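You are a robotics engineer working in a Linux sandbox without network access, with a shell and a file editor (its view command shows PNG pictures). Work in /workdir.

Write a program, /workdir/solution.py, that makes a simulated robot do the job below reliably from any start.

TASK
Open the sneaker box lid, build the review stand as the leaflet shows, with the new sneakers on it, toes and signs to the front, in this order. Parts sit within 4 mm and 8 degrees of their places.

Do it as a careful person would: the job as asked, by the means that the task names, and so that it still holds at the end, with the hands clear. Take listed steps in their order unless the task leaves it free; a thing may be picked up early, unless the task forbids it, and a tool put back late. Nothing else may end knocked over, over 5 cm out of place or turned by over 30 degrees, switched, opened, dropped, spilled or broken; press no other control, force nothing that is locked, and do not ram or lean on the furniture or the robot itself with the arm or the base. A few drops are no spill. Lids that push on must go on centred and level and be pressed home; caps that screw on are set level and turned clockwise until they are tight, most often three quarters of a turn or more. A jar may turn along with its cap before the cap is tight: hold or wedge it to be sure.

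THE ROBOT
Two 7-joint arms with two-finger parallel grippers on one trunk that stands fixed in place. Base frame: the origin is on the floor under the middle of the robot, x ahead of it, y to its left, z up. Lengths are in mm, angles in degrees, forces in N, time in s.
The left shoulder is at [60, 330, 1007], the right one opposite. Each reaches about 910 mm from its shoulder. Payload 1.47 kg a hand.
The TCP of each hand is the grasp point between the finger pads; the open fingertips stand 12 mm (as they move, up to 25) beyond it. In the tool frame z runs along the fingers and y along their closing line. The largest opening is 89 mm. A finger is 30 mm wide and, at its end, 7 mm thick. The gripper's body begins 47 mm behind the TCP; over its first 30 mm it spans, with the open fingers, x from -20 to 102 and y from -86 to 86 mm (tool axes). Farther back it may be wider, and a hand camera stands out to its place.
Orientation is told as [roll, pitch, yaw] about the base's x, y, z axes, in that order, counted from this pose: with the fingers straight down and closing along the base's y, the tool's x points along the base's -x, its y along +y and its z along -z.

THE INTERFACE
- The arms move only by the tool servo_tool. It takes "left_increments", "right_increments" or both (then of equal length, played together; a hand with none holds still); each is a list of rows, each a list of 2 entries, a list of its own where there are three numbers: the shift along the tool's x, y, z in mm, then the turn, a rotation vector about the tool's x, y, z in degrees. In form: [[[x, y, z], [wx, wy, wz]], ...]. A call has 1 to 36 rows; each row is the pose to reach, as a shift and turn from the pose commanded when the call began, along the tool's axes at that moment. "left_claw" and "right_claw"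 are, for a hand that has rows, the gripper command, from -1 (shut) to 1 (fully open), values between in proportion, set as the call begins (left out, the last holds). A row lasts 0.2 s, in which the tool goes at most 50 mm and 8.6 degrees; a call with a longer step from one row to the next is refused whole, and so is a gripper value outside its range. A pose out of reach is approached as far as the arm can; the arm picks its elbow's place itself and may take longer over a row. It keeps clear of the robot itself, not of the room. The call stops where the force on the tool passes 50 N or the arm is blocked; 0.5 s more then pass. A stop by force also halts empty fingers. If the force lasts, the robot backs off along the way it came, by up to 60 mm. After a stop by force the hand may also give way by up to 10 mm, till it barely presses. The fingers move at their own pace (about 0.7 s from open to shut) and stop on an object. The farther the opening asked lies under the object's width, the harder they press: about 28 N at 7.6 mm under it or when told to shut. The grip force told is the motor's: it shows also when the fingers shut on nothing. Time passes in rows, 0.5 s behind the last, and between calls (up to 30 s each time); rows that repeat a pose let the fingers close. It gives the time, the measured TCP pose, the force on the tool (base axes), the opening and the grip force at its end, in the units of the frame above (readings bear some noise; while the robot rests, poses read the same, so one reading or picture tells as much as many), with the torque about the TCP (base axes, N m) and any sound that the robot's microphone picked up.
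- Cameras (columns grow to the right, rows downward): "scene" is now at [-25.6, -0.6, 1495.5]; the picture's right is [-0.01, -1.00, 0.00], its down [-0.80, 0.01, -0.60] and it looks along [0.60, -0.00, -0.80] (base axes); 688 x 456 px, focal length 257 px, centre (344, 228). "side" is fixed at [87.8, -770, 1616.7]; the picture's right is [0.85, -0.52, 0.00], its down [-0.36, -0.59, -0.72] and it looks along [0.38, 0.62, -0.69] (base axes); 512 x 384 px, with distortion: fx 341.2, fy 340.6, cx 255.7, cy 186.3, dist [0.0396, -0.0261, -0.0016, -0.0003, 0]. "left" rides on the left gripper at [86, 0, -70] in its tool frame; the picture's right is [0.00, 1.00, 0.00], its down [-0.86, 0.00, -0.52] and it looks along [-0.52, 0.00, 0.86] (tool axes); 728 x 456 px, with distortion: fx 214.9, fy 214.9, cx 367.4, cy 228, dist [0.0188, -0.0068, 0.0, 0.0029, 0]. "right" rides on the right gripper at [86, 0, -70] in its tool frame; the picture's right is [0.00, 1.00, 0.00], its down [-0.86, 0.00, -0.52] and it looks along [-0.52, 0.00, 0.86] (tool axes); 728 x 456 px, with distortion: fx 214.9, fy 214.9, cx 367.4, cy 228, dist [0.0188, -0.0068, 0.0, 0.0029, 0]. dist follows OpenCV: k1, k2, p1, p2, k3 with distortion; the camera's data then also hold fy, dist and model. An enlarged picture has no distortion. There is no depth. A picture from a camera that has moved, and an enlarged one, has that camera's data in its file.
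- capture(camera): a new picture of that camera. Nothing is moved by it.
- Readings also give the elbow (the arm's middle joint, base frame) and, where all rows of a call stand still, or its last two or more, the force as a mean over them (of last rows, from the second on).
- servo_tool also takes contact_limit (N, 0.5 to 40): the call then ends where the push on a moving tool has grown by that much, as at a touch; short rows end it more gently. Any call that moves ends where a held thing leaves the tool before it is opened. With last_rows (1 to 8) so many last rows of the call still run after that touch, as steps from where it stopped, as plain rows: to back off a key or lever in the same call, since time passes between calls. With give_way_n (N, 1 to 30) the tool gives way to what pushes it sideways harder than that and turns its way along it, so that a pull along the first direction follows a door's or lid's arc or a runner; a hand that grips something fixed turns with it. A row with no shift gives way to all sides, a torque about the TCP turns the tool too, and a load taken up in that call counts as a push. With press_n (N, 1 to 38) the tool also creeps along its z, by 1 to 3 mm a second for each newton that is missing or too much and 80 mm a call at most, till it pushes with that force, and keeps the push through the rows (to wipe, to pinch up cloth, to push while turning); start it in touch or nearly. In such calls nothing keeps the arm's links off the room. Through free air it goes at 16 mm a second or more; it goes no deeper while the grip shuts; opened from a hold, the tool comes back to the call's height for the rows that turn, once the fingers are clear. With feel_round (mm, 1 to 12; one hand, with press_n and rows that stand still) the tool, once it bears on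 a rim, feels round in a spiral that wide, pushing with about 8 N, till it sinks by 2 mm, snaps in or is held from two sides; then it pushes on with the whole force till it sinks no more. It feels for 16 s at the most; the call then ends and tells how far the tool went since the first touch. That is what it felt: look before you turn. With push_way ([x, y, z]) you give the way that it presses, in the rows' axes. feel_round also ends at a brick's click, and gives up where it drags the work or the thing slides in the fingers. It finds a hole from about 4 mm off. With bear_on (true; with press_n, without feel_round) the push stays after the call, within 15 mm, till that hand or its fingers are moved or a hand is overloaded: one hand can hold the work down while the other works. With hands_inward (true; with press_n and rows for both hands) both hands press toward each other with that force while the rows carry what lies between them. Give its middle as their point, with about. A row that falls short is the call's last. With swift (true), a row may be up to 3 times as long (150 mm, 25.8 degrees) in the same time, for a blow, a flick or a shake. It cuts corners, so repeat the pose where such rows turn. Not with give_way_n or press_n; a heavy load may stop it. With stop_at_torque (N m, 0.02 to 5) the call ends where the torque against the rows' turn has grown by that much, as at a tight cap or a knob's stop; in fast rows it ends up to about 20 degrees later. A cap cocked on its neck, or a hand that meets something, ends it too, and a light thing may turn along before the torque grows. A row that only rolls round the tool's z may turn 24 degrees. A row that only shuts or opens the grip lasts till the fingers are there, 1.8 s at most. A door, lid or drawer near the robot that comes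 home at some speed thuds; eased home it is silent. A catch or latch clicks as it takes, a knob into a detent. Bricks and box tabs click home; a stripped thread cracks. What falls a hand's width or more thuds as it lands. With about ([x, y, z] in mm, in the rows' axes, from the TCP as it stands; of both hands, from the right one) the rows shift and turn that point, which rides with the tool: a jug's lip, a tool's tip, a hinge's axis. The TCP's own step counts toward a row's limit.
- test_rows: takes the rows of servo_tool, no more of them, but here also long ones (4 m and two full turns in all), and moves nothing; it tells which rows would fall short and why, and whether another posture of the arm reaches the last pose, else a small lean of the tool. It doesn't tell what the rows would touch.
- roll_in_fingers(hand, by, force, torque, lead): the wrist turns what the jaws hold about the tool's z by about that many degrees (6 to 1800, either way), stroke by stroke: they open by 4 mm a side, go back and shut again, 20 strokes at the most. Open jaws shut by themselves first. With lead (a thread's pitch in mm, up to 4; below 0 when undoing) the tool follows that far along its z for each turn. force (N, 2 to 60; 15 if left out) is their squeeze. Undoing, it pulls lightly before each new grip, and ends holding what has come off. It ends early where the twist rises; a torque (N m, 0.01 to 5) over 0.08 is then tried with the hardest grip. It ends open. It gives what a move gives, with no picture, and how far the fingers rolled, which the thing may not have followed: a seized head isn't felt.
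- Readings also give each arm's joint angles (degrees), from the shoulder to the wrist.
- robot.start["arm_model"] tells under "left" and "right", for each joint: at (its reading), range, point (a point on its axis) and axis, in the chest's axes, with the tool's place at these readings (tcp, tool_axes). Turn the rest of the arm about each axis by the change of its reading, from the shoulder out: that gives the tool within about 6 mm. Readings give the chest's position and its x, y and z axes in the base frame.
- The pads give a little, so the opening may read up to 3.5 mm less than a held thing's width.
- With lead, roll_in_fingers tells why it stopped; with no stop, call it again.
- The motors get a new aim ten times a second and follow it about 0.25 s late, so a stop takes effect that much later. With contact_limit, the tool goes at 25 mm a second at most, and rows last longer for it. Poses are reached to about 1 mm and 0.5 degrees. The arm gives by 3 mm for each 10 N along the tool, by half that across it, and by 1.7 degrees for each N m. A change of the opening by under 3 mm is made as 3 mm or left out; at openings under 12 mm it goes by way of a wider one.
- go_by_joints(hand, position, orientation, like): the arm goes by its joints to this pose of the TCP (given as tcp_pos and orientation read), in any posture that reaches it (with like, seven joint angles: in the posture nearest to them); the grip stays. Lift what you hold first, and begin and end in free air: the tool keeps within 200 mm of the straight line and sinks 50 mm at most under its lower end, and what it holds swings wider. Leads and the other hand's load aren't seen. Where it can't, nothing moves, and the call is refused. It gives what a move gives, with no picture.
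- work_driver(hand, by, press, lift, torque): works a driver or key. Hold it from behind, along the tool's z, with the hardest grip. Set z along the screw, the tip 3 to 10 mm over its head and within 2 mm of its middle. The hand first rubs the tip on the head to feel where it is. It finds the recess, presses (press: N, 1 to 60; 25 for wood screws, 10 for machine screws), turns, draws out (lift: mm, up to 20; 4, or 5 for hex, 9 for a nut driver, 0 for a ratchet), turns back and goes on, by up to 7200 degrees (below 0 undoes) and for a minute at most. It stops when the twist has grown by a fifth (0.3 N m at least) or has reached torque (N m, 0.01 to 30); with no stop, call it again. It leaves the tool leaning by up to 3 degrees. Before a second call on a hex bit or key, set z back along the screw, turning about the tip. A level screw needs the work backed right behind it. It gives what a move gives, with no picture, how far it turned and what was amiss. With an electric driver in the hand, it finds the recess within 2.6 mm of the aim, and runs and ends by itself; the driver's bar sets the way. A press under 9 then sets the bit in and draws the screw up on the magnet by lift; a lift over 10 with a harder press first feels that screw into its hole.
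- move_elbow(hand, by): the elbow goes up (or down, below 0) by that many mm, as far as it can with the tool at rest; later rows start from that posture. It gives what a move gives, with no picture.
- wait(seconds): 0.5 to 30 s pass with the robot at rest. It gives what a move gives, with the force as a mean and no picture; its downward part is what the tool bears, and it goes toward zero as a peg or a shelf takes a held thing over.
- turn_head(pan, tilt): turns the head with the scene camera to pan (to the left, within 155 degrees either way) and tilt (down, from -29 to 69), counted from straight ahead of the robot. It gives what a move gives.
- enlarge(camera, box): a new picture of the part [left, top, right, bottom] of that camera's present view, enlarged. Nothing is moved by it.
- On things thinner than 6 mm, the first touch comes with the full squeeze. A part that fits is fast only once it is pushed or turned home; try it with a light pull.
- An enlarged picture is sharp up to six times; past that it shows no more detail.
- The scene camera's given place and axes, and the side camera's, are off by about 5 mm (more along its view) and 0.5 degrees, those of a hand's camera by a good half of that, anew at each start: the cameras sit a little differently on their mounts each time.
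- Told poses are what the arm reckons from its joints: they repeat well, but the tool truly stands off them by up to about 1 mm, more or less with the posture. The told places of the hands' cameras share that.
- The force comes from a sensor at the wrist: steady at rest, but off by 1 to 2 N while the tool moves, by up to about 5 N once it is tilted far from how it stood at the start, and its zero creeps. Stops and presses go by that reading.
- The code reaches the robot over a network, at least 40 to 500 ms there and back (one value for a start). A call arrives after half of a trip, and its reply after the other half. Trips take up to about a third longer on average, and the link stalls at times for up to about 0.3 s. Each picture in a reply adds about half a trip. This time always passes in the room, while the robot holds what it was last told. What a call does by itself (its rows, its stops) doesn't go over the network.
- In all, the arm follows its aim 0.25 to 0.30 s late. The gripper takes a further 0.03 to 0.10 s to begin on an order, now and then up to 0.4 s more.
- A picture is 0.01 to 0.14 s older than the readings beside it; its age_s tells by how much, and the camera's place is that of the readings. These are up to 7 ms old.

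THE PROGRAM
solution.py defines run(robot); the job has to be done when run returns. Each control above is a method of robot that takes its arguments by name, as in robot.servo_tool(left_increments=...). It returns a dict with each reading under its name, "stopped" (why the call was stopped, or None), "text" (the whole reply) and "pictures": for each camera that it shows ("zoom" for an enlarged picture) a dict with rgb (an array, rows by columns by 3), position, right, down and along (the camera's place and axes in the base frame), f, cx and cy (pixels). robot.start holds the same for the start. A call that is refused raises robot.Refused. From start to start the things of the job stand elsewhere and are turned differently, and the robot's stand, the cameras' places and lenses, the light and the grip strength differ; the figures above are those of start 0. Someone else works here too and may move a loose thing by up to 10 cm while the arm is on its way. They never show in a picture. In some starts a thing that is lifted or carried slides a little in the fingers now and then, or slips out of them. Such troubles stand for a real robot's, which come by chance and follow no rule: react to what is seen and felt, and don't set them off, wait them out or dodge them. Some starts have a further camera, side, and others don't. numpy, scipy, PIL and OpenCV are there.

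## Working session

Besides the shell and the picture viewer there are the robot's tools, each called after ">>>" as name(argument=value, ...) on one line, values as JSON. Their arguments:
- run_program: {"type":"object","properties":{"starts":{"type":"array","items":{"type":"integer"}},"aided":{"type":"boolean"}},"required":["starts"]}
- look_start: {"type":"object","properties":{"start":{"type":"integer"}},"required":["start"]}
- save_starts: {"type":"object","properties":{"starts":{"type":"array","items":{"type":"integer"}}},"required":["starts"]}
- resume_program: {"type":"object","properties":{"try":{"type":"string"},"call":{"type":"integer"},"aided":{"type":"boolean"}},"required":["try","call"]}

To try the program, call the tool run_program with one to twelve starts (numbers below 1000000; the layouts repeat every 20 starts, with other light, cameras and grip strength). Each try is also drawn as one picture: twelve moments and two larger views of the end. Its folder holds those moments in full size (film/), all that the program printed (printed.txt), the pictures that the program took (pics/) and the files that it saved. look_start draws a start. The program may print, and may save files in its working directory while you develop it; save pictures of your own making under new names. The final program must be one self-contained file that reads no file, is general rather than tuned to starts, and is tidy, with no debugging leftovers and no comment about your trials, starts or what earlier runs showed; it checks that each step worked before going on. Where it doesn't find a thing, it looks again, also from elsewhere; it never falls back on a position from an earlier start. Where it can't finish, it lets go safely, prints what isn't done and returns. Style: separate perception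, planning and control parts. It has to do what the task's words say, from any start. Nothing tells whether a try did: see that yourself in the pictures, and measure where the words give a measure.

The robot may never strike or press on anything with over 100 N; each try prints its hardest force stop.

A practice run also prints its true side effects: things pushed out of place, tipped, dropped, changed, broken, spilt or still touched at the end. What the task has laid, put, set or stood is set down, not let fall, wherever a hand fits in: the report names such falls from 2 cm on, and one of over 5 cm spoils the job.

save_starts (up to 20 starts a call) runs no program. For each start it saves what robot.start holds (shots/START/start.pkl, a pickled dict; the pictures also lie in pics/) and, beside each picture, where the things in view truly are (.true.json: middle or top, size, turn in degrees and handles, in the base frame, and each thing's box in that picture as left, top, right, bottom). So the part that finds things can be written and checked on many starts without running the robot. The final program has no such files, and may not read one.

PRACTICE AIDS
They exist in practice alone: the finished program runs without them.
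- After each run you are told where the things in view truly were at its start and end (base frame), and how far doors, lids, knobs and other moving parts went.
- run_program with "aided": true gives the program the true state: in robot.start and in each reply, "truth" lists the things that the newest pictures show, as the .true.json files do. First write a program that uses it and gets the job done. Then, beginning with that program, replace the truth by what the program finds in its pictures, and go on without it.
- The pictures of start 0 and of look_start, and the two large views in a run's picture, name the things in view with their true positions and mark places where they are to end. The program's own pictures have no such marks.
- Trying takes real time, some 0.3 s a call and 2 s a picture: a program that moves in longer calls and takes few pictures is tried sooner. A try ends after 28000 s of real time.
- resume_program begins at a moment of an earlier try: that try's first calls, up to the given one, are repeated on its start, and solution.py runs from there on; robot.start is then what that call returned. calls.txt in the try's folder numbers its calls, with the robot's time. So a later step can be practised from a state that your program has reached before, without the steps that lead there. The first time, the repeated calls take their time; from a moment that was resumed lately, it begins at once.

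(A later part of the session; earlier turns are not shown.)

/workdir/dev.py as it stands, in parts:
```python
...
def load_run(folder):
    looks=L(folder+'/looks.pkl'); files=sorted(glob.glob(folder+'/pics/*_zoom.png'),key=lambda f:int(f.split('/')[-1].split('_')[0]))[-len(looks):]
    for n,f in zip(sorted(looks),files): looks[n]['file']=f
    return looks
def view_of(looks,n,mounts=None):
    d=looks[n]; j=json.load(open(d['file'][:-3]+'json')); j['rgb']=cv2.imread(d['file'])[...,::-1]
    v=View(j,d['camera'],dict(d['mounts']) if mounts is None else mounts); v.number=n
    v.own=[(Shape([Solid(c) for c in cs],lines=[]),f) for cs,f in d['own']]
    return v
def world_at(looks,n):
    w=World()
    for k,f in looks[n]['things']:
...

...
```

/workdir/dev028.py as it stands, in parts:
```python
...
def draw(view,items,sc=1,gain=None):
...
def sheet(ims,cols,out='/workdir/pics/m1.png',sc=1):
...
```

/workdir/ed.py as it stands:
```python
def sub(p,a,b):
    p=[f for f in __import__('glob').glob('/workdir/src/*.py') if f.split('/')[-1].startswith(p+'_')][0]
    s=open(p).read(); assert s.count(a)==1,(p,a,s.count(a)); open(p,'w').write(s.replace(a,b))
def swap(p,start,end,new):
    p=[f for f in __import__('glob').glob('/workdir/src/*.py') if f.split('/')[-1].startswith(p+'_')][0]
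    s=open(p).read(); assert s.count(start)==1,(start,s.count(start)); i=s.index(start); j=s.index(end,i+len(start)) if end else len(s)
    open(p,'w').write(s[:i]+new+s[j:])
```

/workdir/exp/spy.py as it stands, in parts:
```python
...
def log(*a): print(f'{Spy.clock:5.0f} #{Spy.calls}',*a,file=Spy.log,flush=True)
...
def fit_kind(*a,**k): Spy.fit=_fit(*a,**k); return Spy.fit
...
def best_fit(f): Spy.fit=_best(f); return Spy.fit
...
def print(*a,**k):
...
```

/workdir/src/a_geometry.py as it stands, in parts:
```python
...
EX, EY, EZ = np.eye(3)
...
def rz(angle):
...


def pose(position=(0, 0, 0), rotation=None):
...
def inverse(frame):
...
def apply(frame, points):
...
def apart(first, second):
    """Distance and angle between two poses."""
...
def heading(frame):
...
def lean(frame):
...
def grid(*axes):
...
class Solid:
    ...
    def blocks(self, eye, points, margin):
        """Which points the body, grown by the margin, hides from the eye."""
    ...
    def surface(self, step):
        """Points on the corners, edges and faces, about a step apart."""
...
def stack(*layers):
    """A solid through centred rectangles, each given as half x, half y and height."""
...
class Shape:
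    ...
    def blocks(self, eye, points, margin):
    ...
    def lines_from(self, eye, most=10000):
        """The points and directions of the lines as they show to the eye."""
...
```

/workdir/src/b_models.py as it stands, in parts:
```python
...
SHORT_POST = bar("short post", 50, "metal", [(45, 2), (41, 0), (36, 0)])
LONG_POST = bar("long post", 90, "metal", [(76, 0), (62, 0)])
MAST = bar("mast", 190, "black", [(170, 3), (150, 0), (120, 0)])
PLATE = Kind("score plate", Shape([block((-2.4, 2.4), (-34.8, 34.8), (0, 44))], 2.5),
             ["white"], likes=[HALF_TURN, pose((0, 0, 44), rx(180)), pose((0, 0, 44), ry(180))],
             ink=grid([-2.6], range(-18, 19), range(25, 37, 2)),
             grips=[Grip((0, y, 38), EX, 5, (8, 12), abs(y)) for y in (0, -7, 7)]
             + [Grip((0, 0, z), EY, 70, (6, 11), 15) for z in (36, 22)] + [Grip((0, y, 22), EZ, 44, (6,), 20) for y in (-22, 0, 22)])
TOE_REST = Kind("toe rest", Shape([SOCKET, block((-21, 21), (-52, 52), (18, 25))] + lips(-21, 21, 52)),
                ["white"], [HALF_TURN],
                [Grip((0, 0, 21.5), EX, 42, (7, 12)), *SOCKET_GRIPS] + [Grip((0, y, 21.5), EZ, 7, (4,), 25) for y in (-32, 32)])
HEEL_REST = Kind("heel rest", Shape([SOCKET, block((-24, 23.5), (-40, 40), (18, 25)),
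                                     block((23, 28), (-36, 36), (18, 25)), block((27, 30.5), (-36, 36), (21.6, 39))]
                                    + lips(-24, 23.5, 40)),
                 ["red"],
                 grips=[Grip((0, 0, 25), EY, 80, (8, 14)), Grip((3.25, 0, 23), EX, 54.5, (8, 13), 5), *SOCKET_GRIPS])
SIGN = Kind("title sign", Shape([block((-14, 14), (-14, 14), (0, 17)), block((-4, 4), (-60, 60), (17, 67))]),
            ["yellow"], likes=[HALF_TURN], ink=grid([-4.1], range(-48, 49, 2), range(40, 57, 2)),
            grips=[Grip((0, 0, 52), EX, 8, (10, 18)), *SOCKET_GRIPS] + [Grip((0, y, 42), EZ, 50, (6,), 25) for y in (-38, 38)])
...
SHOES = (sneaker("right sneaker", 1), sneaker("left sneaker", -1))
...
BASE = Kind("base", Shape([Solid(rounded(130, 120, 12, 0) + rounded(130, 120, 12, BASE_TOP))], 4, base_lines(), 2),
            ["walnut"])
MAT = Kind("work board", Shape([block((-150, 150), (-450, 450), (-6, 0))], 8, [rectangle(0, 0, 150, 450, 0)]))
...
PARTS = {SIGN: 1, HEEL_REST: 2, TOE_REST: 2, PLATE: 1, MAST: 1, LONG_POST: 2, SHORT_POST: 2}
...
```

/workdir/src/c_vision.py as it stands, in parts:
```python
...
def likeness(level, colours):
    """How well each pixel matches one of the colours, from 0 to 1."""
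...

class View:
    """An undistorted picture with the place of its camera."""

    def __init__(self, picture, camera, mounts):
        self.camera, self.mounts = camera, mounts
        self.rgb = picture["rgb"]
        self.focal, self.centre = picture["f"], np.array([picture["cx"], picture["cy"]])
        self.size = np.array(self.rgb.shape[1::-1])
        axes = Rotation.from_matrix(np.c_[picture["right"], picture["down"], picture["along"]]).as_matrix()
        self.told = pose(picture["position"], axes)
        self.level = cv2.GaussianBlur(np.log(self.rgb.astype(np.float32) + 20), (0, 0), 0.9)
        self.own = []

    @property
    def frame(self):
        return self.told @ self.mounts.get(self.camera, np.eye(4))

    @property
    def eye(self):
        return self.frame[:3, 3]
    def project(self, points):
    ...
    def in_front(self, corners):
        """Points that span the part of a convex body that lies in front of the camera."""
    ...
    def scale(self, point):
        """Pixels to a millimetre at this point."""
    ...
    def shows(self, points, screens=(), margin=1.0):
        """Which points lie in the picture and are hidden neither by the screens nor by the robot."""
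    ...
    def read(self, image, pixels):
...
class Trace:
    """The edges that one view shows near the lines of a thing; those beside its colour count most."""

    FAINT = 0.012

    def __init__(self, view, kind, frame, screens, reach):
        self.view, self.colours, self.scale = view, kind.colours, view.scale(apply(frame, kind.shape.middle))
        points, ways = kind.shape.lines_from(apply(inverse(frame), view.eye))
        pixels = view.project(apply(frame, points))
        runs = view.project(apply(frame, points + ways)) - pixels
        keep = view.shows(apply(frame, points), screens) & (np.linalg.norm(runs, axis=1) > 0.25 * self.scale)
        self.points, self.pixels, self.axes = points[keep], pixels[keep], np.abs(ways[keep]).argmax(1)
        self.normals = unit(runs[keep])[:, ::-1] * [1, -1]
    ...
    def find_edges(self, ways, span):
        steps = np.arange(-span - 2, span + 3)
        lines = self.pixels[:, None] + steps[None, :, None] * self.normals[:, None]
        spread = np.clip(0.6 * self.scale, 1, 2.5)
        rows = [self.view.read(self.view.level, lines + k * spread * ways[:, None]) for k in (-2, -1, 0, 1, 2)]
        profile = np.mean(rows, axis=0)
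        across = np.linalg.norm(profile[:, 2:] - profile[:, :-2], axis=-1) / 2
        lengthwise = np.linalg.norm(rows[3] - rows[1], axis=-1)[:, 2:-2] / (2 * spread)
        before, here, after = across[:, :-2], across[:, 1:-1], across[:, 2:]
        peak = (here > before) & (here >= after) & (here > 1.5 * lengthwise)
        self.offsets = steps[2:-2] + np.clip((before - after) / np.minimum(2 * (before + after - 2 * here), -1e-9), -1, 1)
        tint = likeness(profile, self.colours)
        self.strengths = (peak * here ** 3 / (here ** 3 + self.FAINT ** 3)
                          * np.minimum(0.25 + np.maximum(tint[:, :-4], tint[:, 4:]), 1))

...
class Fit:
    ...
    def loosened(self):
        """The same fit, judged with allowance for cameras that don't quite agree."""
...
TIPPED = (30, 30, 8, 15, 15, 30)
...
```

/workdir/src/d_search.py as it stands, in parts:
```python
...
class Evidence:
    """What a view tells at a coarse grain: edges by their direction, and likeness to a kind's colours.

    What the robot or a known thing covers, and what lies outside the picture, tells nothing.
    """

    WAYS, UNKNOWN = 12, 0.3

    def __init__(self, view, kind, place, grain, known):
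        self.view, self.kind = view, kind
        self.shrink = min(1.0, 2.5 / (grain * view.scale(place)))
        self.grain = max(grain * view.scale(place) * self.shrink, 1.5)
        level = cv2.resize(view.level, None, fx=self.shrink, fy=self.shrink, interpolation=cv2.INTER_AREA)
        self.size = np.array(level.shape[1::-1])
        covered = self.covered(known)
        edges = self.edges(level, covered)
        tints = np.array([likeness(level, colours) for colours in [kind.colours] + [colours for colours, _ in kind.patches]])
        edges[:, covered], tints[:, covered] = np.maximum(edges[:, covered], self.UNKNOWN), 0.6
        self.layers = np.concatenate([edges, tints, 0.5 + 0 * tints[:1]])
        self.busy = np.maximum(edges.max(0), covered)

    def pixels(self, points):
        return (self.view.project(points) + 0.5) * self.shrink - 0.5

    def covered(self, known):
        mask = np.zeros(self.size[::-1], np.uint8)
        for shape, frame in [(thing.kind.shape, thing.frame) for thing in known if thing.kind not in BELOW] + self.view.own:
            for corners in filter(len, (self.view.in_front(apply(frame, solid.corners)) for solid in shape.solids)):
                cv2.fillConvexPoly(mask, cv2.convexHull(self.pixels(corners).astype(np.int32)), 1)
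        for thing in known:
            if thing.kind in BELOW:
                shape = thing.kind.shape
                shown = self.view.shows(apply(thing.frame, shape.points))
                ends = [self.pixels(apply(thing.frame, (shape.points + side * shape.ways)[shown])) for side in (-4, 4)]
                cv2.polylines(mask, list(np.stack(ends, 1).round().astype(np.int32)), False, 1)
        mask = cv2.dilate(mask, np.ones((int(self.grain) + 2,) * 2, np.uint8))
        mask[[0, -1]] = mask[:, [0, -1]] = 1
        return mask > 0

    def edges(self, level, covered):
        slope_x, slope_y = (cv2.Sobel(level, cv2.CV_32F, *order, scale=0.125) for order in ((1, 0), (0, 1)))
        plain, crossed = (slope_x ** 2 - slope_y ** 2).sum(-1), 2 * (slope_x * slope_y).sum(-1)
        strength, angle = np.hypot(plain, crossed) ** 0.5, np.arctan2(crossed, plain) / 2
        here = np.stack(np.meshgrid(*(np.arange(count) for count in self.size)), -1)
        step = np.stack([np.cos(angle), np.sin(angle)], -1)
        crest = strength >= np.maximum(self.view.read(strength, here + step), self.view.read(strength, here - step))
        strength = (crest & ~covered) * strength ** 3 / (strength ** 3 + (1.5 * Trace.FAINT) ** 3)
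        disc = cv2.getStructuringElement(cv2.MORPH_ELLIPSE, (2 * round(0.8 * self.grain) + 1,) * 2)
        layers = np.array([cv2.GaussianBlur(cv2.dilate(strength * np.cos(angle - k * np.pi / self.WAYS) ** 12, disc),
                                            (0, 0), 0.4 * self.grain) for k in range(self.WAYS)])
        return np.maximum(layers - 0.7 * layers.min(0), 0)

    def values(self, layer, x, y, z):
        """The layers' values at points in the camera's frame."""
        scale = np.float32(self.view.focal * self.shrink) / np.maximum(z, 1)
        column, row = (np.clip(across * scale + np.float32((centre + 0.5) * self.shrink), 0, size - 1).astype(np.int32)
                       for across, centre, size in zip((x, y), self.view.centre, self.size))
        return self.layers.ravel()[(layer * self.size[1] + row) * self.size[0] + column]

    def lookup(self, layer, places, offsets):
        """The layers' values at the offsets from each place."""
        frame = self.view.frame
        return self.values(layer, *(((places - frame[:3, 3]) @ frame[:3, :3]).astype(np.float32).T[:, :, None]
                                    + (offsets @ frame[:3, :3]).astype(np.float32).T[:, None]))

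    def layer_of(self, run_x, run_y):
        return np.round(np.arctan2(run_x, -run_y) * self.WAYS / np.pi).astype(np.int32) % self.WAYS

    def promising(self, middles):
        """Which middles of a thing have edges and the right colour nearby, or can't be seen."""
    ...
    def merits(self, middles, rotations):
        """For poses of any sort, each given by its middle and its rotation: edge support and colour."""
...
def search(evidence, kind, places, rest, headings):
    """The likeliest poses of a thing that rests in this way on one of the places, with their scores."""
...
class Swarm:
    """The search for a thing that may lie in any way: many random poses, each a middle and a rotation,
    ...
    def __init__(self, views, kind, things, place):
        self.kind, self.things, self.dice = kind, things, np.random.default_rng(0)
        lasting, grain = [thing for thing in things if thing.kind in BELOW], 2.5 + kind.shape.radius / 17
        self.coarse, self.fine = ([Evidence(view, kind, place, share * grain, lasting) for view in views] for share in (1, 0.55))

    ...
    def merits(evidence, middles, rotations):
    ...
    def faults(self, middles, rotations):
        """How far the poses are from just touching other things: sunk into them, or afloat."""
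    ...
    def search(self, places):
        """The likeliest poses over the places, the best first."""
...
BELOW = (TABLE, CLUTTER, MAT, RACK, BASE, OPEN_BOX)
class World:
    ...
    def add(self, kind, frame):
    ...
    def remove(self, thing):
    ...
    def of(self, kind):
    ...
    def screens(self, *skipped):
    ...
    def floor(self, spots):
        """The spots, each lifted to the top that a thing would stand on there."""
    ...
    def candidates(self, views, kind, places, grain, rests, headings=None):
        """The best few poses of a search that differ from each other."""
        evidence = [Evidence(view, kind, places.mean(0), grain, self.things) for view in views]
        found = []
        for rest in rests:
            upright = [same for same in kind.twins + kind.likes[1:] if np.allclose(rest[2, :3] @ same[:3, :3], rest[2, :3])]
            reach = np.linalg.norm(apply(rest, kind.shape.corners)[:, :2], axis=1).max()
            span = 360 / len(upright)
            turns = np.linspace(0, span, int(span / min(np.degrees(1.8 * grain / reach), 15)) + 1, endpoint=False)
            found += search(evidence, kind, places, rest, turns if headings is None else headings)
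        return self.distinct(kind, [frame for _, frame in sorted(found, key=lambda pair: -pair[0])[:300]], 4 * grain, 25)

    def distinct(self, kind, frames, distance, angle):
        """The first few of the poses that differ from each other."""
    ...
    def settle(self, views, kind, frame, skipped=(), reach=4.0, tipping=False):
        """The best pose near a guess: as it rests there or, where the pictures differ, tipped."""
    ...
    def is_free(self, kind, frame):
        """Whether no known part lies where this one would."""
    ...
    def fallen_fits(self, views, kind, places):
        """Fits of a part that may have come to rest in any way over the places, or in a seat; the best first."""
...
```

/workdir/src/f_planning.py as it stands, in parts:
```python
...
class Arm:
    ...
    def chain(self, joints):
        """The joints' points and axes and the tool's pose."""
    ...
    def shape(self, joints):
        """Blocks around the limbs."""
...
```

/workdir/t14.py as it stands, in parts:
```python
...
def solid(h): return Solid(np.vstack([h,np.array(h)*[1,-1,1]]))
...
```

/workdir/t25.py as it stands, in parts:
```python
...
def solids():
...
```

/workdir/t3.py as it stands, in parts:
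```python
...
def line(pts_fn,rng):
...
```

```bash
cd /workdir && cat > t55.py <<'E'
# offline recovery cases: t55.py [case indices]
from dev import *
import dev,sys,time
NAMES={'short stand post':SHORT_POST,'long stand post':LONG_POST,'sign mast':MAST,'score plate':PLATE,'toe rest':TOE_REST,'heel rest':HEEL_REST,'title sign':SIGN,'right trail sneaker':SHOES[0],'left trail sneaker':SHOES[1]}
CASES=[('030_start100',(156,159,160),LONG_POST,(651,-305,779)),('030_start102',(150,153,154),LONG_POST,(565,-330,751)),('030_start102',(150,153,154),SIGN,(519,-325,746)),
 ('030_start100',(395,398,399),TOE_REST,(441,-198,737)),('030_start100',(398,402,403),TOE_REST,(441,-198,737)),('030_start100',(245,249,250),LONG_POST,(633,-245,724)),
 ('030_start111',(446,450,451),SHOES[1],(517,277,751)),('030_start111',(457,466,467),SHOES[1],(517,277,751)),('028_start76',(376,380,381),SHOES[1],(576,239,827)),
 ('030_start100',(196,200,201),LONG_POST,(633,-276,761)),('030_start102',(192,196,197),LONG_POST,(577,-213,724)),('030_start108',(368,371,372),LONG_POST,(643,-72,767)),
 ('030_start108',(543,546,547),TOE_REST,(583,-158,735)),('030_start108',(459,462,463),HEEL_REST,(510,-192,735)),('030_start108',(96,99,100),PLATE,(439,0,742)),('030_start111',(93,97,98),PLATE,(482,-84,718))]
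LK={}
def case(i):
    run,ns,kind,mid=CASES[i]
    if run not in LK: LK[run]=load_run('runs/'+run)
    lk=LK[run]; V=[view_of(lk,n) for n in ns]; W=world_at(lk,ns[-1])
    if kind is SIGN: W.remove(W.of(SIGN)[0])
    return V,W,kind,np.array(mid,float),lk[ns[-1]]['truth']
def show(fits,kind,mid,n=4): return ' '.join(f'{f.score:.2f}({np.linalg.norm(apply(f.frame,kind.shape.middle)-mid):.0f},{lean(f.frame):.0f})' for f in fits[:n])
if __name__=='__main__':
    for a in sys.argv[1:]:
        if '=' in a: exec(a,dev.__dict__)
    for i in [int(a) for a in sys.argv[1:] if a.isdigit()] or range(len(CASES)):
        V,W,kind,mid,truth=case(i); t0=time.time()
        places=W.floor(mid[:2]+[25,-30]+grid(*[np.arange(-130,131,3)]*2))
        fits=W.fallen_fits(V,kind,places)
        print(i,CASES[i][0][4:],kind.name,show(fits,kind,mid),'%.0fs'%(time.time()-t0),flush=True)
E
cat > t56.py <<'E'
from t55 import *
V,W,kind,mid,truth=case(3)
for t in W.of(TOE_REST): print(t.frame[:3,3],heading(t.frame))
print([t for t in truth if 'toe' in t['name']])
places=W.floor(mid[:2]+grid(*[np.arange(-60,61,3)]*2))
fits=W.fits(V,kind,places,kind.rests)
for f in fits[:4]: print(round(f.score,2),apply(f.frame,kind.shape.middle),f.frame[2,:3],W.is_free(kind,f.frame))
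for i in (0,1):
    V,W,kind,mid,truth=case(i); sw=Swarm(V,kind,W.things,mid)
    R=np.eye(3) if i==0 else Rotation.align_vectors([[-np.sin(np.radians(78))*np.cos(np.radians(-6)),.1,np.cos(np.radians(78))]],[EZ])[0].as_matrix()
    best=best_fit(fit_kind(V,kind,pose(mid,R@rz(a))@pose(-kind.shape.middle),W.screens(),TIPPED,r) for a in (0,22,45,67) for r in (3,6)).loosened()
    m,r=apply(best.frame,kind.shape.middle)[None],best.frame[None,:3,:3]
    print(i,'true',round(best.score,2),m,'merit',sw.merits(sw.coarse,m,r),sw.merits(sw.fine,m,r),[np.ravel(e.merits(m,r)) for e in sw.fine],'fault',sw.faults(m,r))
    places=W.floor(mid[:2]+grid(*[np.arange(-130,131,3)]*2))
    for f in W.distinct(kind,sw.search(places),6,12)[:5]:
        m,r=apply(f,kind.shape.middle)[None],f[None,:3,:3]; print('  ',m,sw.merits(sw.coarse,m,r),sw.merits(sw.fine,m,r),[np.ravel(e.merits(m,r)) for e in sw.fine],sw.faults(m,r))
E
python3 t56.py
```

```text
[ 457.24 -216.7   716.  ] 82.59104985807575
[{'name': 'toe rest', 'centre': [441.0, -198.0, 737.0], 'size': [104.0, 42.0, 33.0], 'yaw': -5.0, 'tilt': 82, 'foot_top_z': [713.0, 760.0]}, {'name': 'toe rest', 'centre': [458.0, -237.0, 732.0], 'size': [104.0, 42.0, 33.0], 'yaw': 15.0, 'tilt': 0, 'foot_top_z': [716.0, 749.0]}]
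0.75 [ 457.4  -236.37  732.5 ] [ 0. -0.  1.] False
0.42 [ 459.46 -240.26  732.5 ] [-0. -0. -1.] False
0.41 [ 438.93 -208.2   732.5 ] [ 0. -0. -1.] False
0.4 [ 441.81 -199.18  735.03] [0.93 0.   0.36] False
0 true 0.74 [[ 649.73 -304.69  778.66]] merit [0.56] [0.71] [array([0.57, 0.8 ], dtype=float32), array([0.5 , 0.58], dtype=float32), array([0.74, 0.87], dtype=float32)] fault [0.]
   [[ 776.83 -300.46  752.68]] [1.02] [1.05] [array([0.7, 1. ], dtype=float32), array([0.74, 1.  ], dtype=float32), array([0.73, 1.  ], dtype=float32)] [0.]
   [[ 777.13 -301.7   751.29]] [1.03] [1.04] [array([0.69, 1.  ], dtype=float32), array([0.76, 1.  ], dtype=float32), array([0.7, 1. ], dtype=float32)] [0.]
   [[ 780.94 -289.72  746.83]] [1.05] [1.04] [array([0.69, 1.  ], dtype=float32), array([0.71, 1.  ], dtype=float32), array([0.77, 0.99], dtype=float32)] [0.01]
   [[ 783.98 -298.35  743.48]] [1.02] [1.03] [array([0.69, 1.  ], dtype=float32), array([0.73, 1.  ], dtype=float32), array([0.7, 1. ], dtype=float32)] [0.]
   [[ 777.23 -300.29  753.99]] [1.02] [1.03] [array([0.67, 1.  ], dtype=float32), array([0.75, 1.  ], dtype=float32), array([0.71, 1.  ], dtype=float32)] [0.]
1 true 0.75 [[ 565.57 -329.19  751.06]] merit [0.97] [1.04] [array([0.88, 0.83], dtype=float32), array([0.83, 0.93], dtype=float32), array([0.8 , 0.82], dtype=float32)] fault [0.]
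   [[ 565.24 -328.67  750.94]] [0.99] [1.09] [array([0.87, 0.89], dtype=float32), array([0.84, 0.94], dtype=float32), array([0.81, 0.88], dtype=float32)] [0.]
   [[ 567.28 -330.6   750.94]] [0.95] [1.01] [array([0.88, 0.94], dtype=float32), array([0.73, 0.9 ], dtype=float32), array([0.71, 0.86], dtype=float32)] [0.]
   [[ 662.43 -187.02  721.46]] [1.] [0.98] [array([0.65, 0.85], dtype=float32), array([0.74, 1.  ], dtype=float32), array([0.73, 0.98], dtype=float32)] [0.02]
   [[ 718.95 -304.3   769.47]] [1.01] [0.97] [array([0.66, 1.  ], dtype=float32), array([0.68, 1.  ], dtype=float32), array([0.63, 1.  ], dtype=float32)] [0.06]
   [[ 687.33 -236.96  781.53]] [0.95] [0.9] [array([0.62, 1.  ], dtype=float32), array([0.52, 1.  ], dtype=float32), array([0.68, 1.  ], dtype=float32)] [0.]
```

```bash
cd /workdir && cat > t56.py <<'E'
from t55 import *
V,W,kind,mid,truth=case(0); sw=Swarm(V,kind,W.things,mid)
places=W.floor(mid[:2]+grid(*[np.arange(-130,131,3)]*2))
fr=W.distinct(kind,sw.search(places),6,12)[:3]
ims=[draw(v,[(kind.shape,f) for f in fr[:1]]) for v in V]
for e in sw.fine: ims.append(cv2.resize((np.dstack([e.layers[[k,k+1,k+2,k+3]].max(0) for k in (0,4,8)])*255).astype(np.uint8),tuple(e.view.size.tolist())))
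for e in sw.fine: ims.append(cv2.resize((np.dstack([e.layers[13]]*3)*255).astype(np.uint8),tuple(e.view.size.tolist())))
sheet(ims,3,sc=.75)
E
python3 t56.py
```

```text
(no output)
```

View /workdir/pics/m1.png

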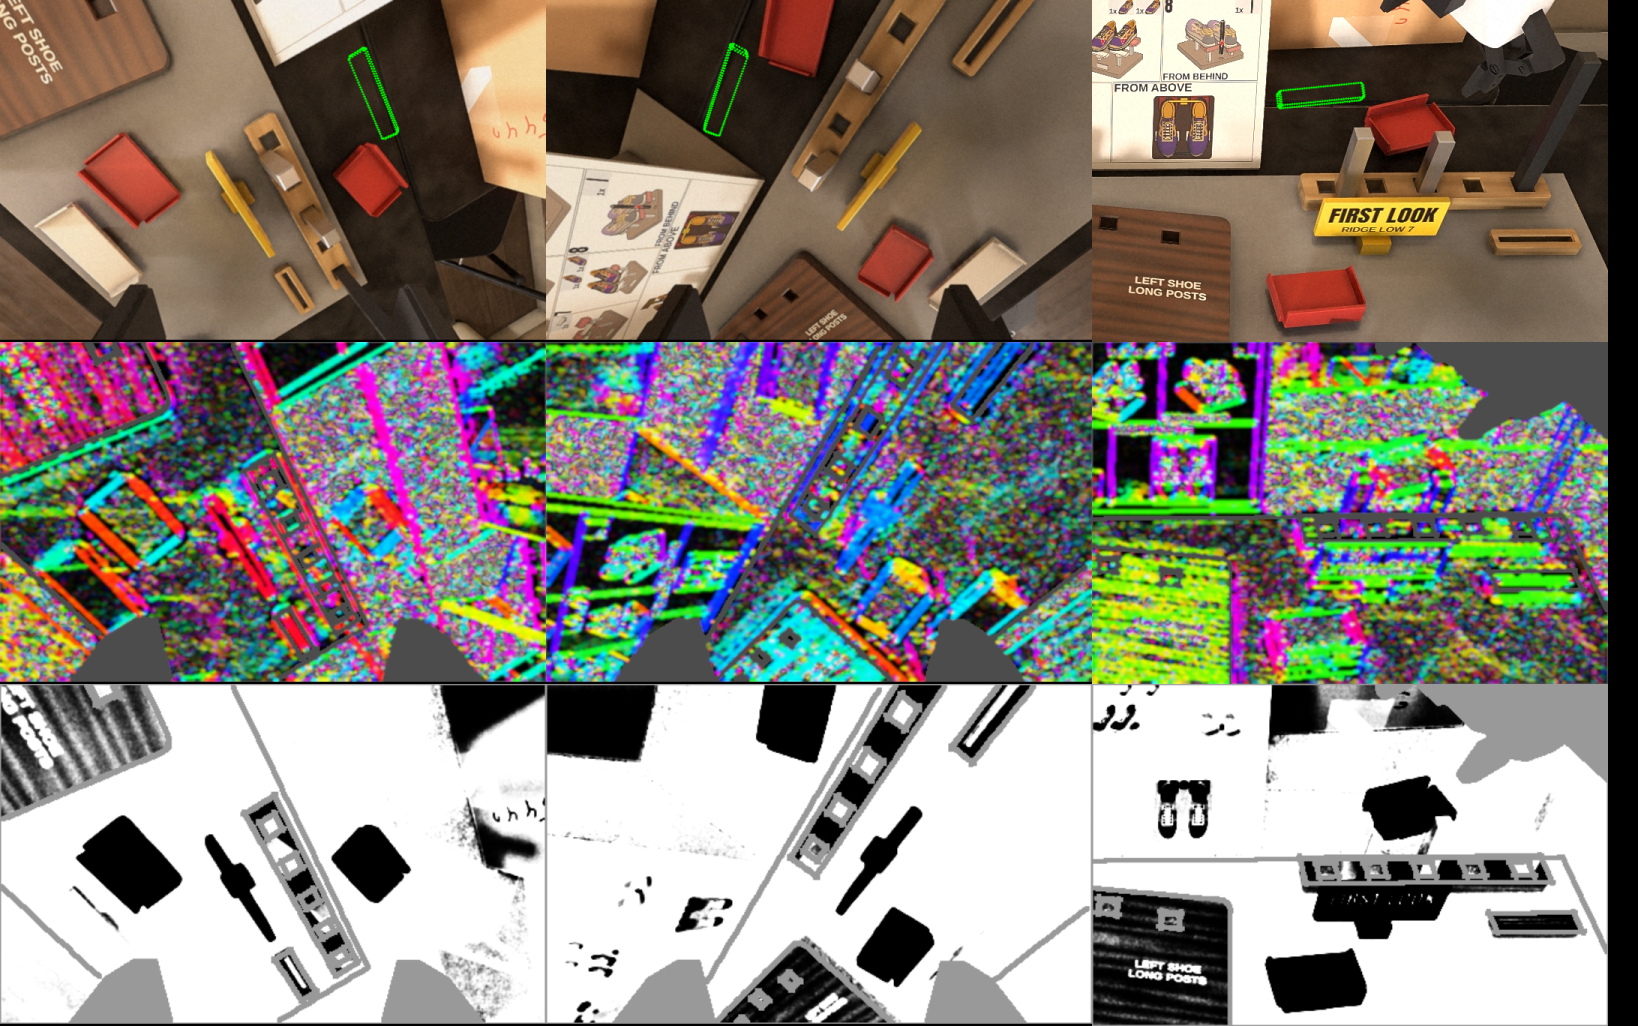

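```bash
cd /workdir && cat > t56.py <<'E'
from dev import *
import re
for run in ['030_start100','030_start102','030_start108','030_start111','029_start114','029_start118','028_start63','028_start65','028_start69','028_start78']:
    lk=load_run('runs/'+run); ns=sorted(lk); seen=set()
    for n in ns[14:60]:
        if lk[n]['camera'] in seen: continue
        seen.add(lk[n]['camera']); v=view_of(lk,n)
        s=np.linalg.norm(cv2.Sobel(v.level,cv2.CV_32F,1,0,scale=.125),axis=-1); b=(v.level[...,1]*3).astype(int)
        print(run[9:],v.camera[:2],' '.join(f'{(k+.5)/3:.1f}:{1000*np.percentile(s[b==k],30):4.1f}' if (b==k).sum()>3000 else '   -    ' for k in range(9,17)), end='  ')
        W=world_at(lk,n); vals=[]
        for kind in (SHORT_POST,LONG_POST):
          for t in W.of(kind):
            P=kind.shape.solids[0].surface(3); P=P[(np.abs(P[:,:2]).min(1)<5)&(P[:,2]>20)]; P=P[~kind.shape.blocks(apply(inverse(t.frame),v.eye),P,-.3)]
            P=apply(t.frame,P); P=P[v.shows(P,W.screens(t))]
            if len(P): vals+=list(v.read(v.level,v.project(P)[None])[0,:,1])
        P=apply(W.of(MAT)[0].frame,grid(range(160,230,4),range(-440,-200,4),[-6])); P=P[v.shows(P,W.screens())]
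        print('post',np.percentile(vals,[5,25,75]) if vals else '', 'table',np.percentile(v.read(v.level,v.project(P)[None])[0,:,1],[25,75]) if len(P) else '')
E
python3 t56.py
```

```text
100 sc    -        -     3.8:11.6 4.2: 9.5 4.5:10.0 4.8: 7.0 5.2: 3.7 5.5: 2.9  post  table [4.01 4.44]
100 le    -     3.5: 8.7 3.8: 7.8 4.2:10.1 4.5:11.4 4.8: 4.8 5.2: 9.7 5.5: 1.5  post  table [3.75 3.76]
100 ri    -        -     3.8:11.7 4.2: 9.3 4.5: 9.0 4.8: 5.3 5.2: 3.9    -      post  table [3.85 3.94]
102 le    -     3.5:18.1 3.8: 7.4 4.2:11.8 4.5:10.1 4.8:10.1 5.2: 2.1 5.5: 1.2  post [4.77 5.   5.22] table [4.08 4.24]
102 sc    -     3.5:11.0 3.8: 8.4 4.2: 7.4 4.5: 5.5 4.8: 5.1 5.2: 2.6 5.5: 1.8  post  table 
102 ri    -        -     3.8: 7.1 4.2: 5.9 4.5: 6.8 4.8: 3.9 5.2: 2.5 5.5: 1.9  post [4.94 4.97 4.99] table [3.86 3.92]
108 le    -     3.5:15.0 3.8: 9.1 4.2: 7.7 4.5:10.3 4.8: 4.7 5.2: 4.8 5.5: 1.3  post  table [4.17 4.26]
108 sc    -     3.5:11.2 3.8: 8.0 4.2: 6.4 4.5: 4.4 4.8: 4.2 5.2: 3.2 5.5: 3.6  post  table 
108 ri    -        -     3.8:12.1 4.2: 9.8 4.5: 8.8 4.8: 6.1 5.2: 3.9 5.5: 3.7  post [4.66 4.73 4.83] table [3.93 4.01]
111 le    -     3.5:10.5 3.8: 8.5 4.2: 6.1 4.5: 6.1 4.8: 5.3 5.2: 2.1 5.5: 2.0  post [4.67 4.69 5.23] table 
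111 sc    -     3.5:21.5 3.8:14.9 4.2:11.7 4.5: 7.5 4.8: 7.0 5.2: 5.8 5.5: 3.3  post  table 
111 ri    -     3.5:16.3 3.8:11.7 4.2: 9.8 4.5: 8.9 4.8: 5.0 5.2: 3.8    -      post  table [3.77 3.84]
114 le    -        -     3.8: 9.4 4.2: 6.0 4.5: 5.5 4.8: 6.7 5.2: 2.3 5.5: 1.2  post  table 
114 sc    -     3.5: 8.4 3.8: 7.1 4.2: 6.9 4.5: 3.9 4.8: 7.1 5.2: 2.5 5.5: 2.1  post  table 
114 ri    -     3.5:14.5 3.8:12.4 4.2: 7.1 4.5: 6.3 4.8: 6.2 5.2: 3.2 5.5: 2.5  post [3.45 3.57 4.11] table [3.42 3.58]
118 sc    -     3.5:12.1 3.8:10.5 4.2: 7.5 4.5: 4.7 4.8: 4.4 5.2: 2.7 5.5: 1.6  post  table 
118 le    -     3.5:12.1 3.8: 8.2 4.2:15.4 4.5:11.6 4.8: 5.2 5.2: 2.5 5.5: 1.3  post  table [4.14 4.19]
118 ri    -        -     3.8: 4.5 4.2: 3.8 4.5: 3.6 4.8: 4.2 5.2: 2.4 5.5: 2.6  post  table [3.94 4.  ]
63 sc 3.2:14.3 3.5:10.9 3.8: 8.0 4.2: 5.5 4.5: 4.7 4.8: 3.2 5.2: 3.1 5.5: 1.6  post  table 
63 le    -     3.5:11.7 3.8:12.2 4.2:15.6 4.5: 9.3 4.8: 3.7 5.2: 2.4 5.5: 1.4  post [4.29 4.44 4.98] table [4.07 4.22]
63 ri    -        -     3.8: 8.7 4.2: 5.7 4.5: 4.4 4.8: 3.6 5.2: 2.5 5.5: 1.2  post [4.56 4.65 5.15] table [4.3  4.39]
65 sc    -     3.5:14.5 3.8:12.4 4.2: 9.8 4.5: 7.0 4.8: 8.7 5.2: 3.8 5.5: 2.4  post  table 
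65 le    -     3.5:23.4 3.8:18.9 4.2:17.8 4.5:12.6 4.8: 9.9 5.2: 4.7 5.5: 3.3  post [4.23 4.6  5.12] table [4.16 4.23]
65 ri    -        -     3.8: 9.4 4.2: 7.8 4.5: 5.6 4.8: 7.8 5.2: 3.1 5.5: 6.6  post  table [4.01 4.1 ]
69 sc    -     3.5: 8.4 3.8: 8.0 4.2: 6.0 4.5: 3.8 4.8: 4.1 5.2: 2.4 5.5: 3.6  post  table 
69 le    -     3.5:18.0 3.8:15.4 4.2:14.7 4.5:11.9 4.8: 5.3 5.2: 4.4 5.5: 2.4  post [4.28 4.71 5.33] table [4.01 4.11]
69 ri    -     3.5:11.6 3.8: 7.1 4.2: 5.9 4.5: 5.8 4.8: 3.3 5.2: 3.6 5.5: 1.7  post [4.69 4.91 5.06] table [3.8  3.89]
78 sc    -     3.5:18.1 3.8:14.4 4.2:10.5 4.5: 6.6 4.8: 6.0 5.2: 4.1 5.5: 2.1  post  table 
78 le    -     3.5:13.6 3.8:11.1 4.2:15.3 4.5:11.1 4.8: 4.5 5.2: 3.1 5.5: 1.7  post [4.45 4.52 4.89] table [3.94 4.16]
78 ri    -     3.5: 7.5 3.8: 4.4 4.2: 4.1 4.5: 4.3 4.8: 2.7 5.2: 3.4    -      post  table [3.75 3.81]
```

```bash
cd /workdir && cp -r src src_030 && cat > t57.py <<'E'
# scores of true parts at tracked looks, under settings: t57.py "A=1" "A=2" ...
from dev import *
import dev,re,sys
K={k.name:k for k in list(PARTS)+list(SHOES)+[BASE]}
C=[]
for run in sorted(glob.glob('runs/02[89]_start*'))+['runs/030_start108']:
    lk=load_run(run); txt=open(run+'/log.txt').read(); nb=0
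    for m in re.finditer(r'track ([a-z ]+) \[([\d, ]+)\] True',txt):
        if m.group(1) in K:
            ns=eval('['+m.group(2)+']')
            if m.group(1)=='base':
                nb+=1
                if nb%5 or ns[-1]<60: continue
            W=world_at(lk,ns[-1]); V=[view_of(lk,n) for n in ns]; k=K[m.group(1)]
            if not W.of(k): continue
            t=min(W.of(k),key=lambda t:np.linalg.norm(V[0].project(t.middle)-V[0].size/2)); C.append((run,ns,k,W,V,t))
R=collections.defaultdict(list)
for run,ns,k,W,V,t in C:
    row=[]
    for a in sys.argv[1:]:
        exec(a,dev.__dict__); f=W.settle(V,k,t.frame,[t]); row.append(f.score)
        if len(row)==1: f0=f
    R[k.name].append(row+[apart(f0.frame,f.frame)[0]])
for k,r in R.items():
    r=np.array(r); print(f'{k:14}',len(r),' | '.join(str(np.percentile(c,[0,10,50])) for c in r.T[:-1]),'shift',np.percentile(r[:,-1],[50,90,100]))
E
python3 - <<'E'
from ed import *
sub('c','''        self.own = []

    @property
    def frame(self):''','''        self.own = []

    @functools.cached_property
    def grain(self):
        return grain_of(np.linalg.norm(cv2.Sobel(self.level, cv2.CV_32F, 1, 0, scale=0.125), axis=-1), self.level)

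    @property
    def frame(self):''')
sub('c','''class View:''','''def grain_of(slopes, level):
    """The noise of a picture's slopes, in brightness values."""
    return np.percentile((slopes * np.exp(level[..., 1]))[::3, ::3], 30)


def clarity(slopes, level, least, noise):
    """How surely each slope is an edge, from 0 to 1; it has to pass the least one and the noise, which is worst in the dark."""
    return slopes ** 3 / (slopes ** 3 + np.maximum(least, noise * np.exp(-level[..., 1])) ** 3)


class View:''')
sub('c','''    FAINT = 0.012
''','''    FAINT, K = 0.012, 2.0
''')
sub('c','''(peak * here ** 3 / (here ** 3 + self.FAINT ** 3)''','''(peak * clarity(here, profile[:, 2:-2], self.FAINT, self.K * self.view.grain)''')
sub('d','''        strength = (crest & ~covered) * strength ** 3 / (strength ** 3 + (1.5 * Trace.FAINT) ** 3)''','''        strength = (crest & ~covered) * clarity(strength, level, 1.5 * Trace.FAINT, self.K * grain_of(strength, level))''')
sub('d','''    WAYS, UNKNOWN = 12, 0.3''','''    WAYS, UNKNOWN, K = 12, 0.3, 3.0''')
E
time python3 t57.py "Trace.K=0" "Trace.K=2" "Trace.K=3"
```

```text
score plate    18 [0.61 0.63 0.83] | [0.61 0.67 0.83] | [0.6  0.68 0.84] shift [0.   1.21 8.11]
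base           54 [0.53 0.67 0.76] | [0.52 0.67 0.76] | [0.51 0.67 0.75] shift [0.   0.01 0.06]
short post     20 [0.8  0.83 0.88] | [0.8  0.83 0.88] | [0.78 0.82 0.88] shift [0.   0.01 0.03]
long post      20 [0.71 0.75 0.82] | [0.71 0.75 0.82] | [0.7  0.75 0.82] shift [0.   0.01 0.01]
heel rest      20 [0.81 0.81 0.83] | [0.8  0.81 0.82] | [0.77 0.79 0.82] shift [0.01 0.04 0.06]
toe rest       22 [0.71 0.76 0.85] | [0.7  0.75 0.85] | [0.71 0.73 0.86] shift [0.   0.02 0.09]
right sneaker  9 [0.48 0.48 0.52] | [0.48 0.48 0.52] | [0.48 0.48 0.52] shift [0.   0.01 0.01]
left sneaker   10 [0.51 0.51 0.54] | [0.5  0.51 0.54] | [0.5  0.51 0.54] shift [0.   0.02 0.03]
mast           9 [0.59 0.72 0.8 ] | [0.59 0.72 0.8 ] | [0.59 0.72 0.8 ] shift [0.   0.01 0.02]
title sign     13 [0.77 0.8  0.82] | [0.77 0.8  0.82] | [0.77 0.8  0.82] shift [0. 0. 0.]
real	0m44.653s
user	0m42.323s
sys	0m1.494s
```

```bash
cd /workdir && (python3 t55.py 0 1 2 5 9 10 11 Trace.K=0 Evidence.K=0 > o1.txt &  python3 t55.py 0 1 2 5 9 10 11 Trace.K=3 Evidence.K=3 > o2.txt; wait); cat o1.txt o2.txt
```

```text
0 start100 long post 0.46(130,94) 0.46(148,76) 0.45(138,100) 0.45(137,90) 25s
1 start102 long post 0.71(1,78) 0.48(160,90) 0.45(172,77) 0.44(175,77) 25s
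2 start102 title sign 0.71(1,55) 0.71(1,55) 0.48(5,71) 0.47(16,125) 26s
5 start100 long post 0.66(2,90) 0.48(167,88) 0.47(168,87) 0.46(179,88) 21s
9 start100 long post 0.74(1,0) 0.61(49,90) 0.51(154,79) 0.48(148,109) 24s
10 start102 long post 0.79(0,90) 0.41(18,90) 0.39(88,90) 0.38(125,90) 6s
11 start108 long post 0.76(1,0) 0.43(87,90) 0.41(61,90) 0.40(60,90) 6s
0 start100 long post 0.51(55,90) 0.50(19,0) 0.48(162,90) 0.48(144,100) 25s
1 start102 long post 0.71(1,102) 0.51(3,102) 0.50(144,90) 0.50(97,90) 25s
2 start102 title sign 0.71(1,55) 0.71(1,55) 0.48(16,126) 0.47(16,125) 24s
5 start100 long post 0.65(2,90) 0.42(25,90) 0.41(82,90) 0.41(110,173) 19s
9 start100 long post 0.73(1,0) 0.60(49,90) 0.53(124,90) 0.52(126,86) 23s
10 start102 long post 0.79(0,90) 0.41(18,90) 0.37(88,90) 0.36(122,90) 7s
11 start108 long post 0.76(1,0) 0.57(18,0) 0.39(60,90) 0.39(87,90) 5s
```

```bash
cd /workdir && python3 - <<'E'
from ed import *
swap('d','''    """What a view tells at a coarse grain''','''    def values(self, layer''','''    """What a view tells at a coarse grain: edges by their direction, and likeness to a kind's colours.

    The lines of the known things tell nothing, nor does what the robot or a screen covers or the picture lacks.
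    """

    WAYS, UNKNOWN, K = 12, 0.3, 3.0

    def __init__(self, view, kind, place, grain, known, screens=()):
        self.view, self.kind = view, kind
        self.shrink = min(1.0, 2.5 / (grain * view.scale(place)))
        self.grain = max(grain * view.scale(place) * self.shrink, 1.5)
        level = cv2.resize(view.level, None, fx=self.shrink, fy=self.shrink, interpolation=cv2.INTER_AREA)
        self.size = np.array(level.shape[1::-1])
        covered = self.covered(screens)
        edges = self.edges(level, covered | self.explained(known))
        tints = np.array([likeness(level, colours) for colours in [kind.colours] + [colours for colours, _ in kind.patches]])
        tints[:, covered] = 0.6
        self.layers = np.concatenate([edges, tints, 0.5 + 0 * tints[:1]])
        self.busy = np.maximum(edges.max(0), covered)

    def pixels(self, points):
        return (self.view.project(points) + 0.5) * self.shrink - 0.5

    def widened(self, mask):
        return cv2.dilate(mask, np.ones((int(self.grain) + 2,) * 2, np.uint8)) > 0

    def covered(self, screens):
        mask = np.zeros(self.size[::-1], np.uint8)
        for shape, frame in itertools.chain(screens, self.view.own):
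            for corners in filter(len, (self.view.in_front(apply(frame, solid.corners)) for solid in shape.solids)):
                cv2.fillConvexPoly(mask, cv2.convexHull(self.pixels(corners).astype(np.int32)), 1)
        mask = self.widened(mask)
        mask[[0, -1]] = mask[:, [0, -1]] = True
        return mask

    def explained(self, known):
        """For each direction, where a line of a known thing runs about that way."""
        masks = np.zeros((self.WAYS, *self.size[::-1]), np.uint8)
        for thing in known:
            points, ways = thing.kind.shape.lines_from(apply(inverse(thing.frame), self.view.eye))
            shown = self.view.shows(apply(thing.frame, points))
            ends = np.stack([self.pixels(apply(thing.frame, (points + side * ways)[shown])) for side in (-4, 4)], 1)
            for stroke, layer in zip(ends.round().astype(np.int32), self.layer_of(*(ends[:, 1] - ends[:, 0]).T)):
                cv2.line(masks[layer], *stroke.tolist(), 1)
        return np.array([self.widened(masks[np.arange(k - 1, k + 2) % self.WAYS].max(0)) for k in range(self.WAYS)])

    def edges(self, level, mute):
        slope_x, slope_y = (cv2.Sobel(level, cv2.CV_32F, *order, scale=0.125) for order in ((1, 0), (0, 1)))
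        plain, crossed = (slope_x ** 2 - slope_y ** 2).sum(-1), 2 * (slope_x * slope_y).sum(-1)
        strength, angle = np.hypot(plain, crossed) ** 0.5, np.arctan2(crossed, plain) / 2
        here = np.stack(np.meshgrid(*(np.arange(count) for count in self.size)), -1)
        step = np.stack([np.cos(angle), np.sin(angle)], -1)
        crest = strength >= np.maximum(self.view.read(strength, here + step), self.view.read(strength, here - step))
        strength = crest * clarity(strength, level, 1.5 * Trace.FAINT, self.K * grain_of(strength, level))
        disc = cv2.getStructuringElement(cv2.MORPH_ELLIPSE, (2 * round(0.8 * self.grain) + 1,) * 2)
        layers = np.array([cv2.GaussianBlur(cv2.dilate(~mute[k] * strength * np.cos(angle - k * np.pi / self.WAYS) ** 12, disc),
                                            (0, 0), 0.4 * self.grain) for k in range(self.WAYS)])
        return np.maximum(layers - 0.7 * layers.min(0), np.float32(self.UNKNOWN) * mute)

''')
sub('d','''        lasting, grain = [thing for thing in things if thing.kind in BELOW], 2.5 + kind.shape.radius / 17
        self.coarse, self.fine = ([Evidence(view, kind, place, share * grain, lasting) for view in views] for share in (1, 0.55))''','''        grain = 2.5 + kind.shape.radius / 17
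        self.coarse, self.fine = ([Evidence(view, kind, place, share * grain, things) for view in views] for share in (1, 0.55))''')
sub('d','''        evidence = [Evidence(view, kind, places.mean(0), grain, self.things) for view in views]''','''        below = [thing for thing in self.things if thing.kind in BELOW]
        evidence = [Evidence(view, kind, places.mean(0), grain, below, self.screens(*below)) for view in views]''')
sub('c','FAINT, K = 0.012, 2.0','FAINT, K = 0.012, 3.0')
E
(python3 t55.py 0 1 2 5 9 10 11 15 > o1.txt &  python3 t55.py 3 4 6 7 8 12 13 14 > o2.txt; wait); cat o1.txt o2.txt
```

```text
0 start100 long post 0.49(19,0) 0.49(132,90) 0.44(172,90) 0.42(68,90) 20s
1 start102 long post 0.71(1,102) 0.55(3,77) 0.53(150,90) 0.49(110,90) 18s
2 start102 title sign 0.71(1,55) 0.71(1,55) 0.47(16,125) 0.47(16,125) 21s
5 start100 long post 0.64(2,90) 0.41(161,82) 0.35(114,25) 0.34(14,90) 16s
9 start100 long post 0.73(1,0) 0.60(49,90) 0.53(124,90) 0.35(49,90) 19s
10 start102 long post 0.79(0,90) 0.42(91,90) 0.41(18,90) 0.36(122,90) 6s
11 start108 long post 0.76(1,0) 0.57(18,0) 0.39(60,90) 0.39(87,90) 6s
15 start111 score plate 0.82(1,90) 0.82(1,90) 0.54(19,90) 0.54(19,90) 7s
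3 start100 toe rest 0.73(43,0) 0.66(2,80) 0.50(49,32) 0.41(42,179) 24s
4 start100 toe rest 0.74(42,1) 0.69(2,80) 0.47(48,32) 0.40(9,98) 23s
6 start111 left sneaker 0.36(2,164) 0.30(51,164) 0.30(14,165) 0.29(10,151) 48s
7 start111 left sneaker 0.44(3,164) 0.33(10,152) 0.29(16,153) 0.28(39,31) 36s
8 start76 left sneaker 0.64(2,45) 0.39(10,44) 0.37(44,123) 0.34(45,135) 23s
12 start108 toe rest 0.71(2,9) 0.45(184,47) 0.40(10,170) 0.37(7,147) 19s
13 start108 heel rest 0.74(2,0) 0.52(5,4) 0.48(1,31) 0.46(11,170) 19s
14 start108 score plate 0.79(3,90) 0.78(3,90) 0.78(3,91) 0.78(3,89) 12s
```

```bash
cd /workdir && cat > t56.py <<'E'
from t55 import *
V,W,kind,mid,truth=case(0); sw=Swarm(V,kind,W.things,mid)
best=best_fit(fit_kind(V,kind,pose(mid,rz(a))@pose(-kind.shape.middle),W.screens(),TIPPED,r) for a in (0,22,45,67) for r in (3,6)).loosened()
m,r=apply(best.frame,kind.shape.middle)[None],best.frame[None,:3,:3]
print('true',round(best.score,2),m,'merit',sw.merits(sw.coarse,m,r),sw.merits(sw.fine,m,r),np.ravel([e.merits(m,r) for e in sw.coarse]),'fault',sw.faults(m,r))
places=W.floor(mid[:2]+grid(*[np.arange(-130,131,3)]*2))
print([e.promising(m) for e in sw.coarse])
fr=W.distinct(kind,sw.search(places),6,12)[:16]
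for f in fr[::3]:
    m,r=apply(f,kind.shape.middle)[None],f[None,:3,:3]; print('  ',m,sw.merits(sw.coarse,m,r),sw.merits(sw.fine,m,r),np.ravel([e.merits(m,r) for e in sw.coarse]),sw.faults(m,r))
ims=[draw(v,[(kind.shape,f) for f in fr[::3]]) for v in V]
for i in (9,1):
    V,W,kind,mid,truth=case(i); places=W.floor(mid[:2]+[25,-30]+grid(*[np.arange(-130,131,3)]*2))
    fits=[f for f in W.fits(V,kind,places,kind.rests) if W.is_free(kind,f.frame)][:3]; print(show(fits,kind,mid))
    ims+=[draw(v,[(kind.shape,f.frame) for f in fits]) for v in V]
sheet(ims,3,sc=.75)
E
python3 t56.py
```

```text
true 0.74 [[ 649.73 -304.69  778.64]] merit [0.68] [0.8] [0.41 0.97 0.42 0.67 0.71 0.84] fault [0.]
[array([ True]), array([ True]), array([ True])]
   [[ 782.   -292.33  743.57]] [0.83] [0.84] [0.5  1.   0.62 1.   0.5  1.  ] [0.]
   [[ 776.21 -292.73  751.51]] [0.81] [0.83] [0.5  1.   0.57 1.   0.5  1.  ] [0.01]
   [[ 773.34 -297.66  754.8 ]] [0.79] [0.81] [0.48 1.   0.57 1.   0.49 1.  ] [0.]
   [[ 775.55 -303.88  753.66]] [0.78] [0.8] [0.46 1.   0.54 1.   0.5  1.  ] [0.]
   [[ 785.79 -304.87  738.57]] [0.77] [0.8] [0.45 1.   0.53 1.   0.5  1.  ] [0.]
   [[ 784.68 -308.3   740.61]] [0.77] [0.8] [0.44 1.   0.52 1.   0.5  1.  ] [0.]
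0.73(1,0) 0.60(49,90) 0.53(124,90)
0.53(150,90) 0.49(110,90) 0.49(94,90)
```

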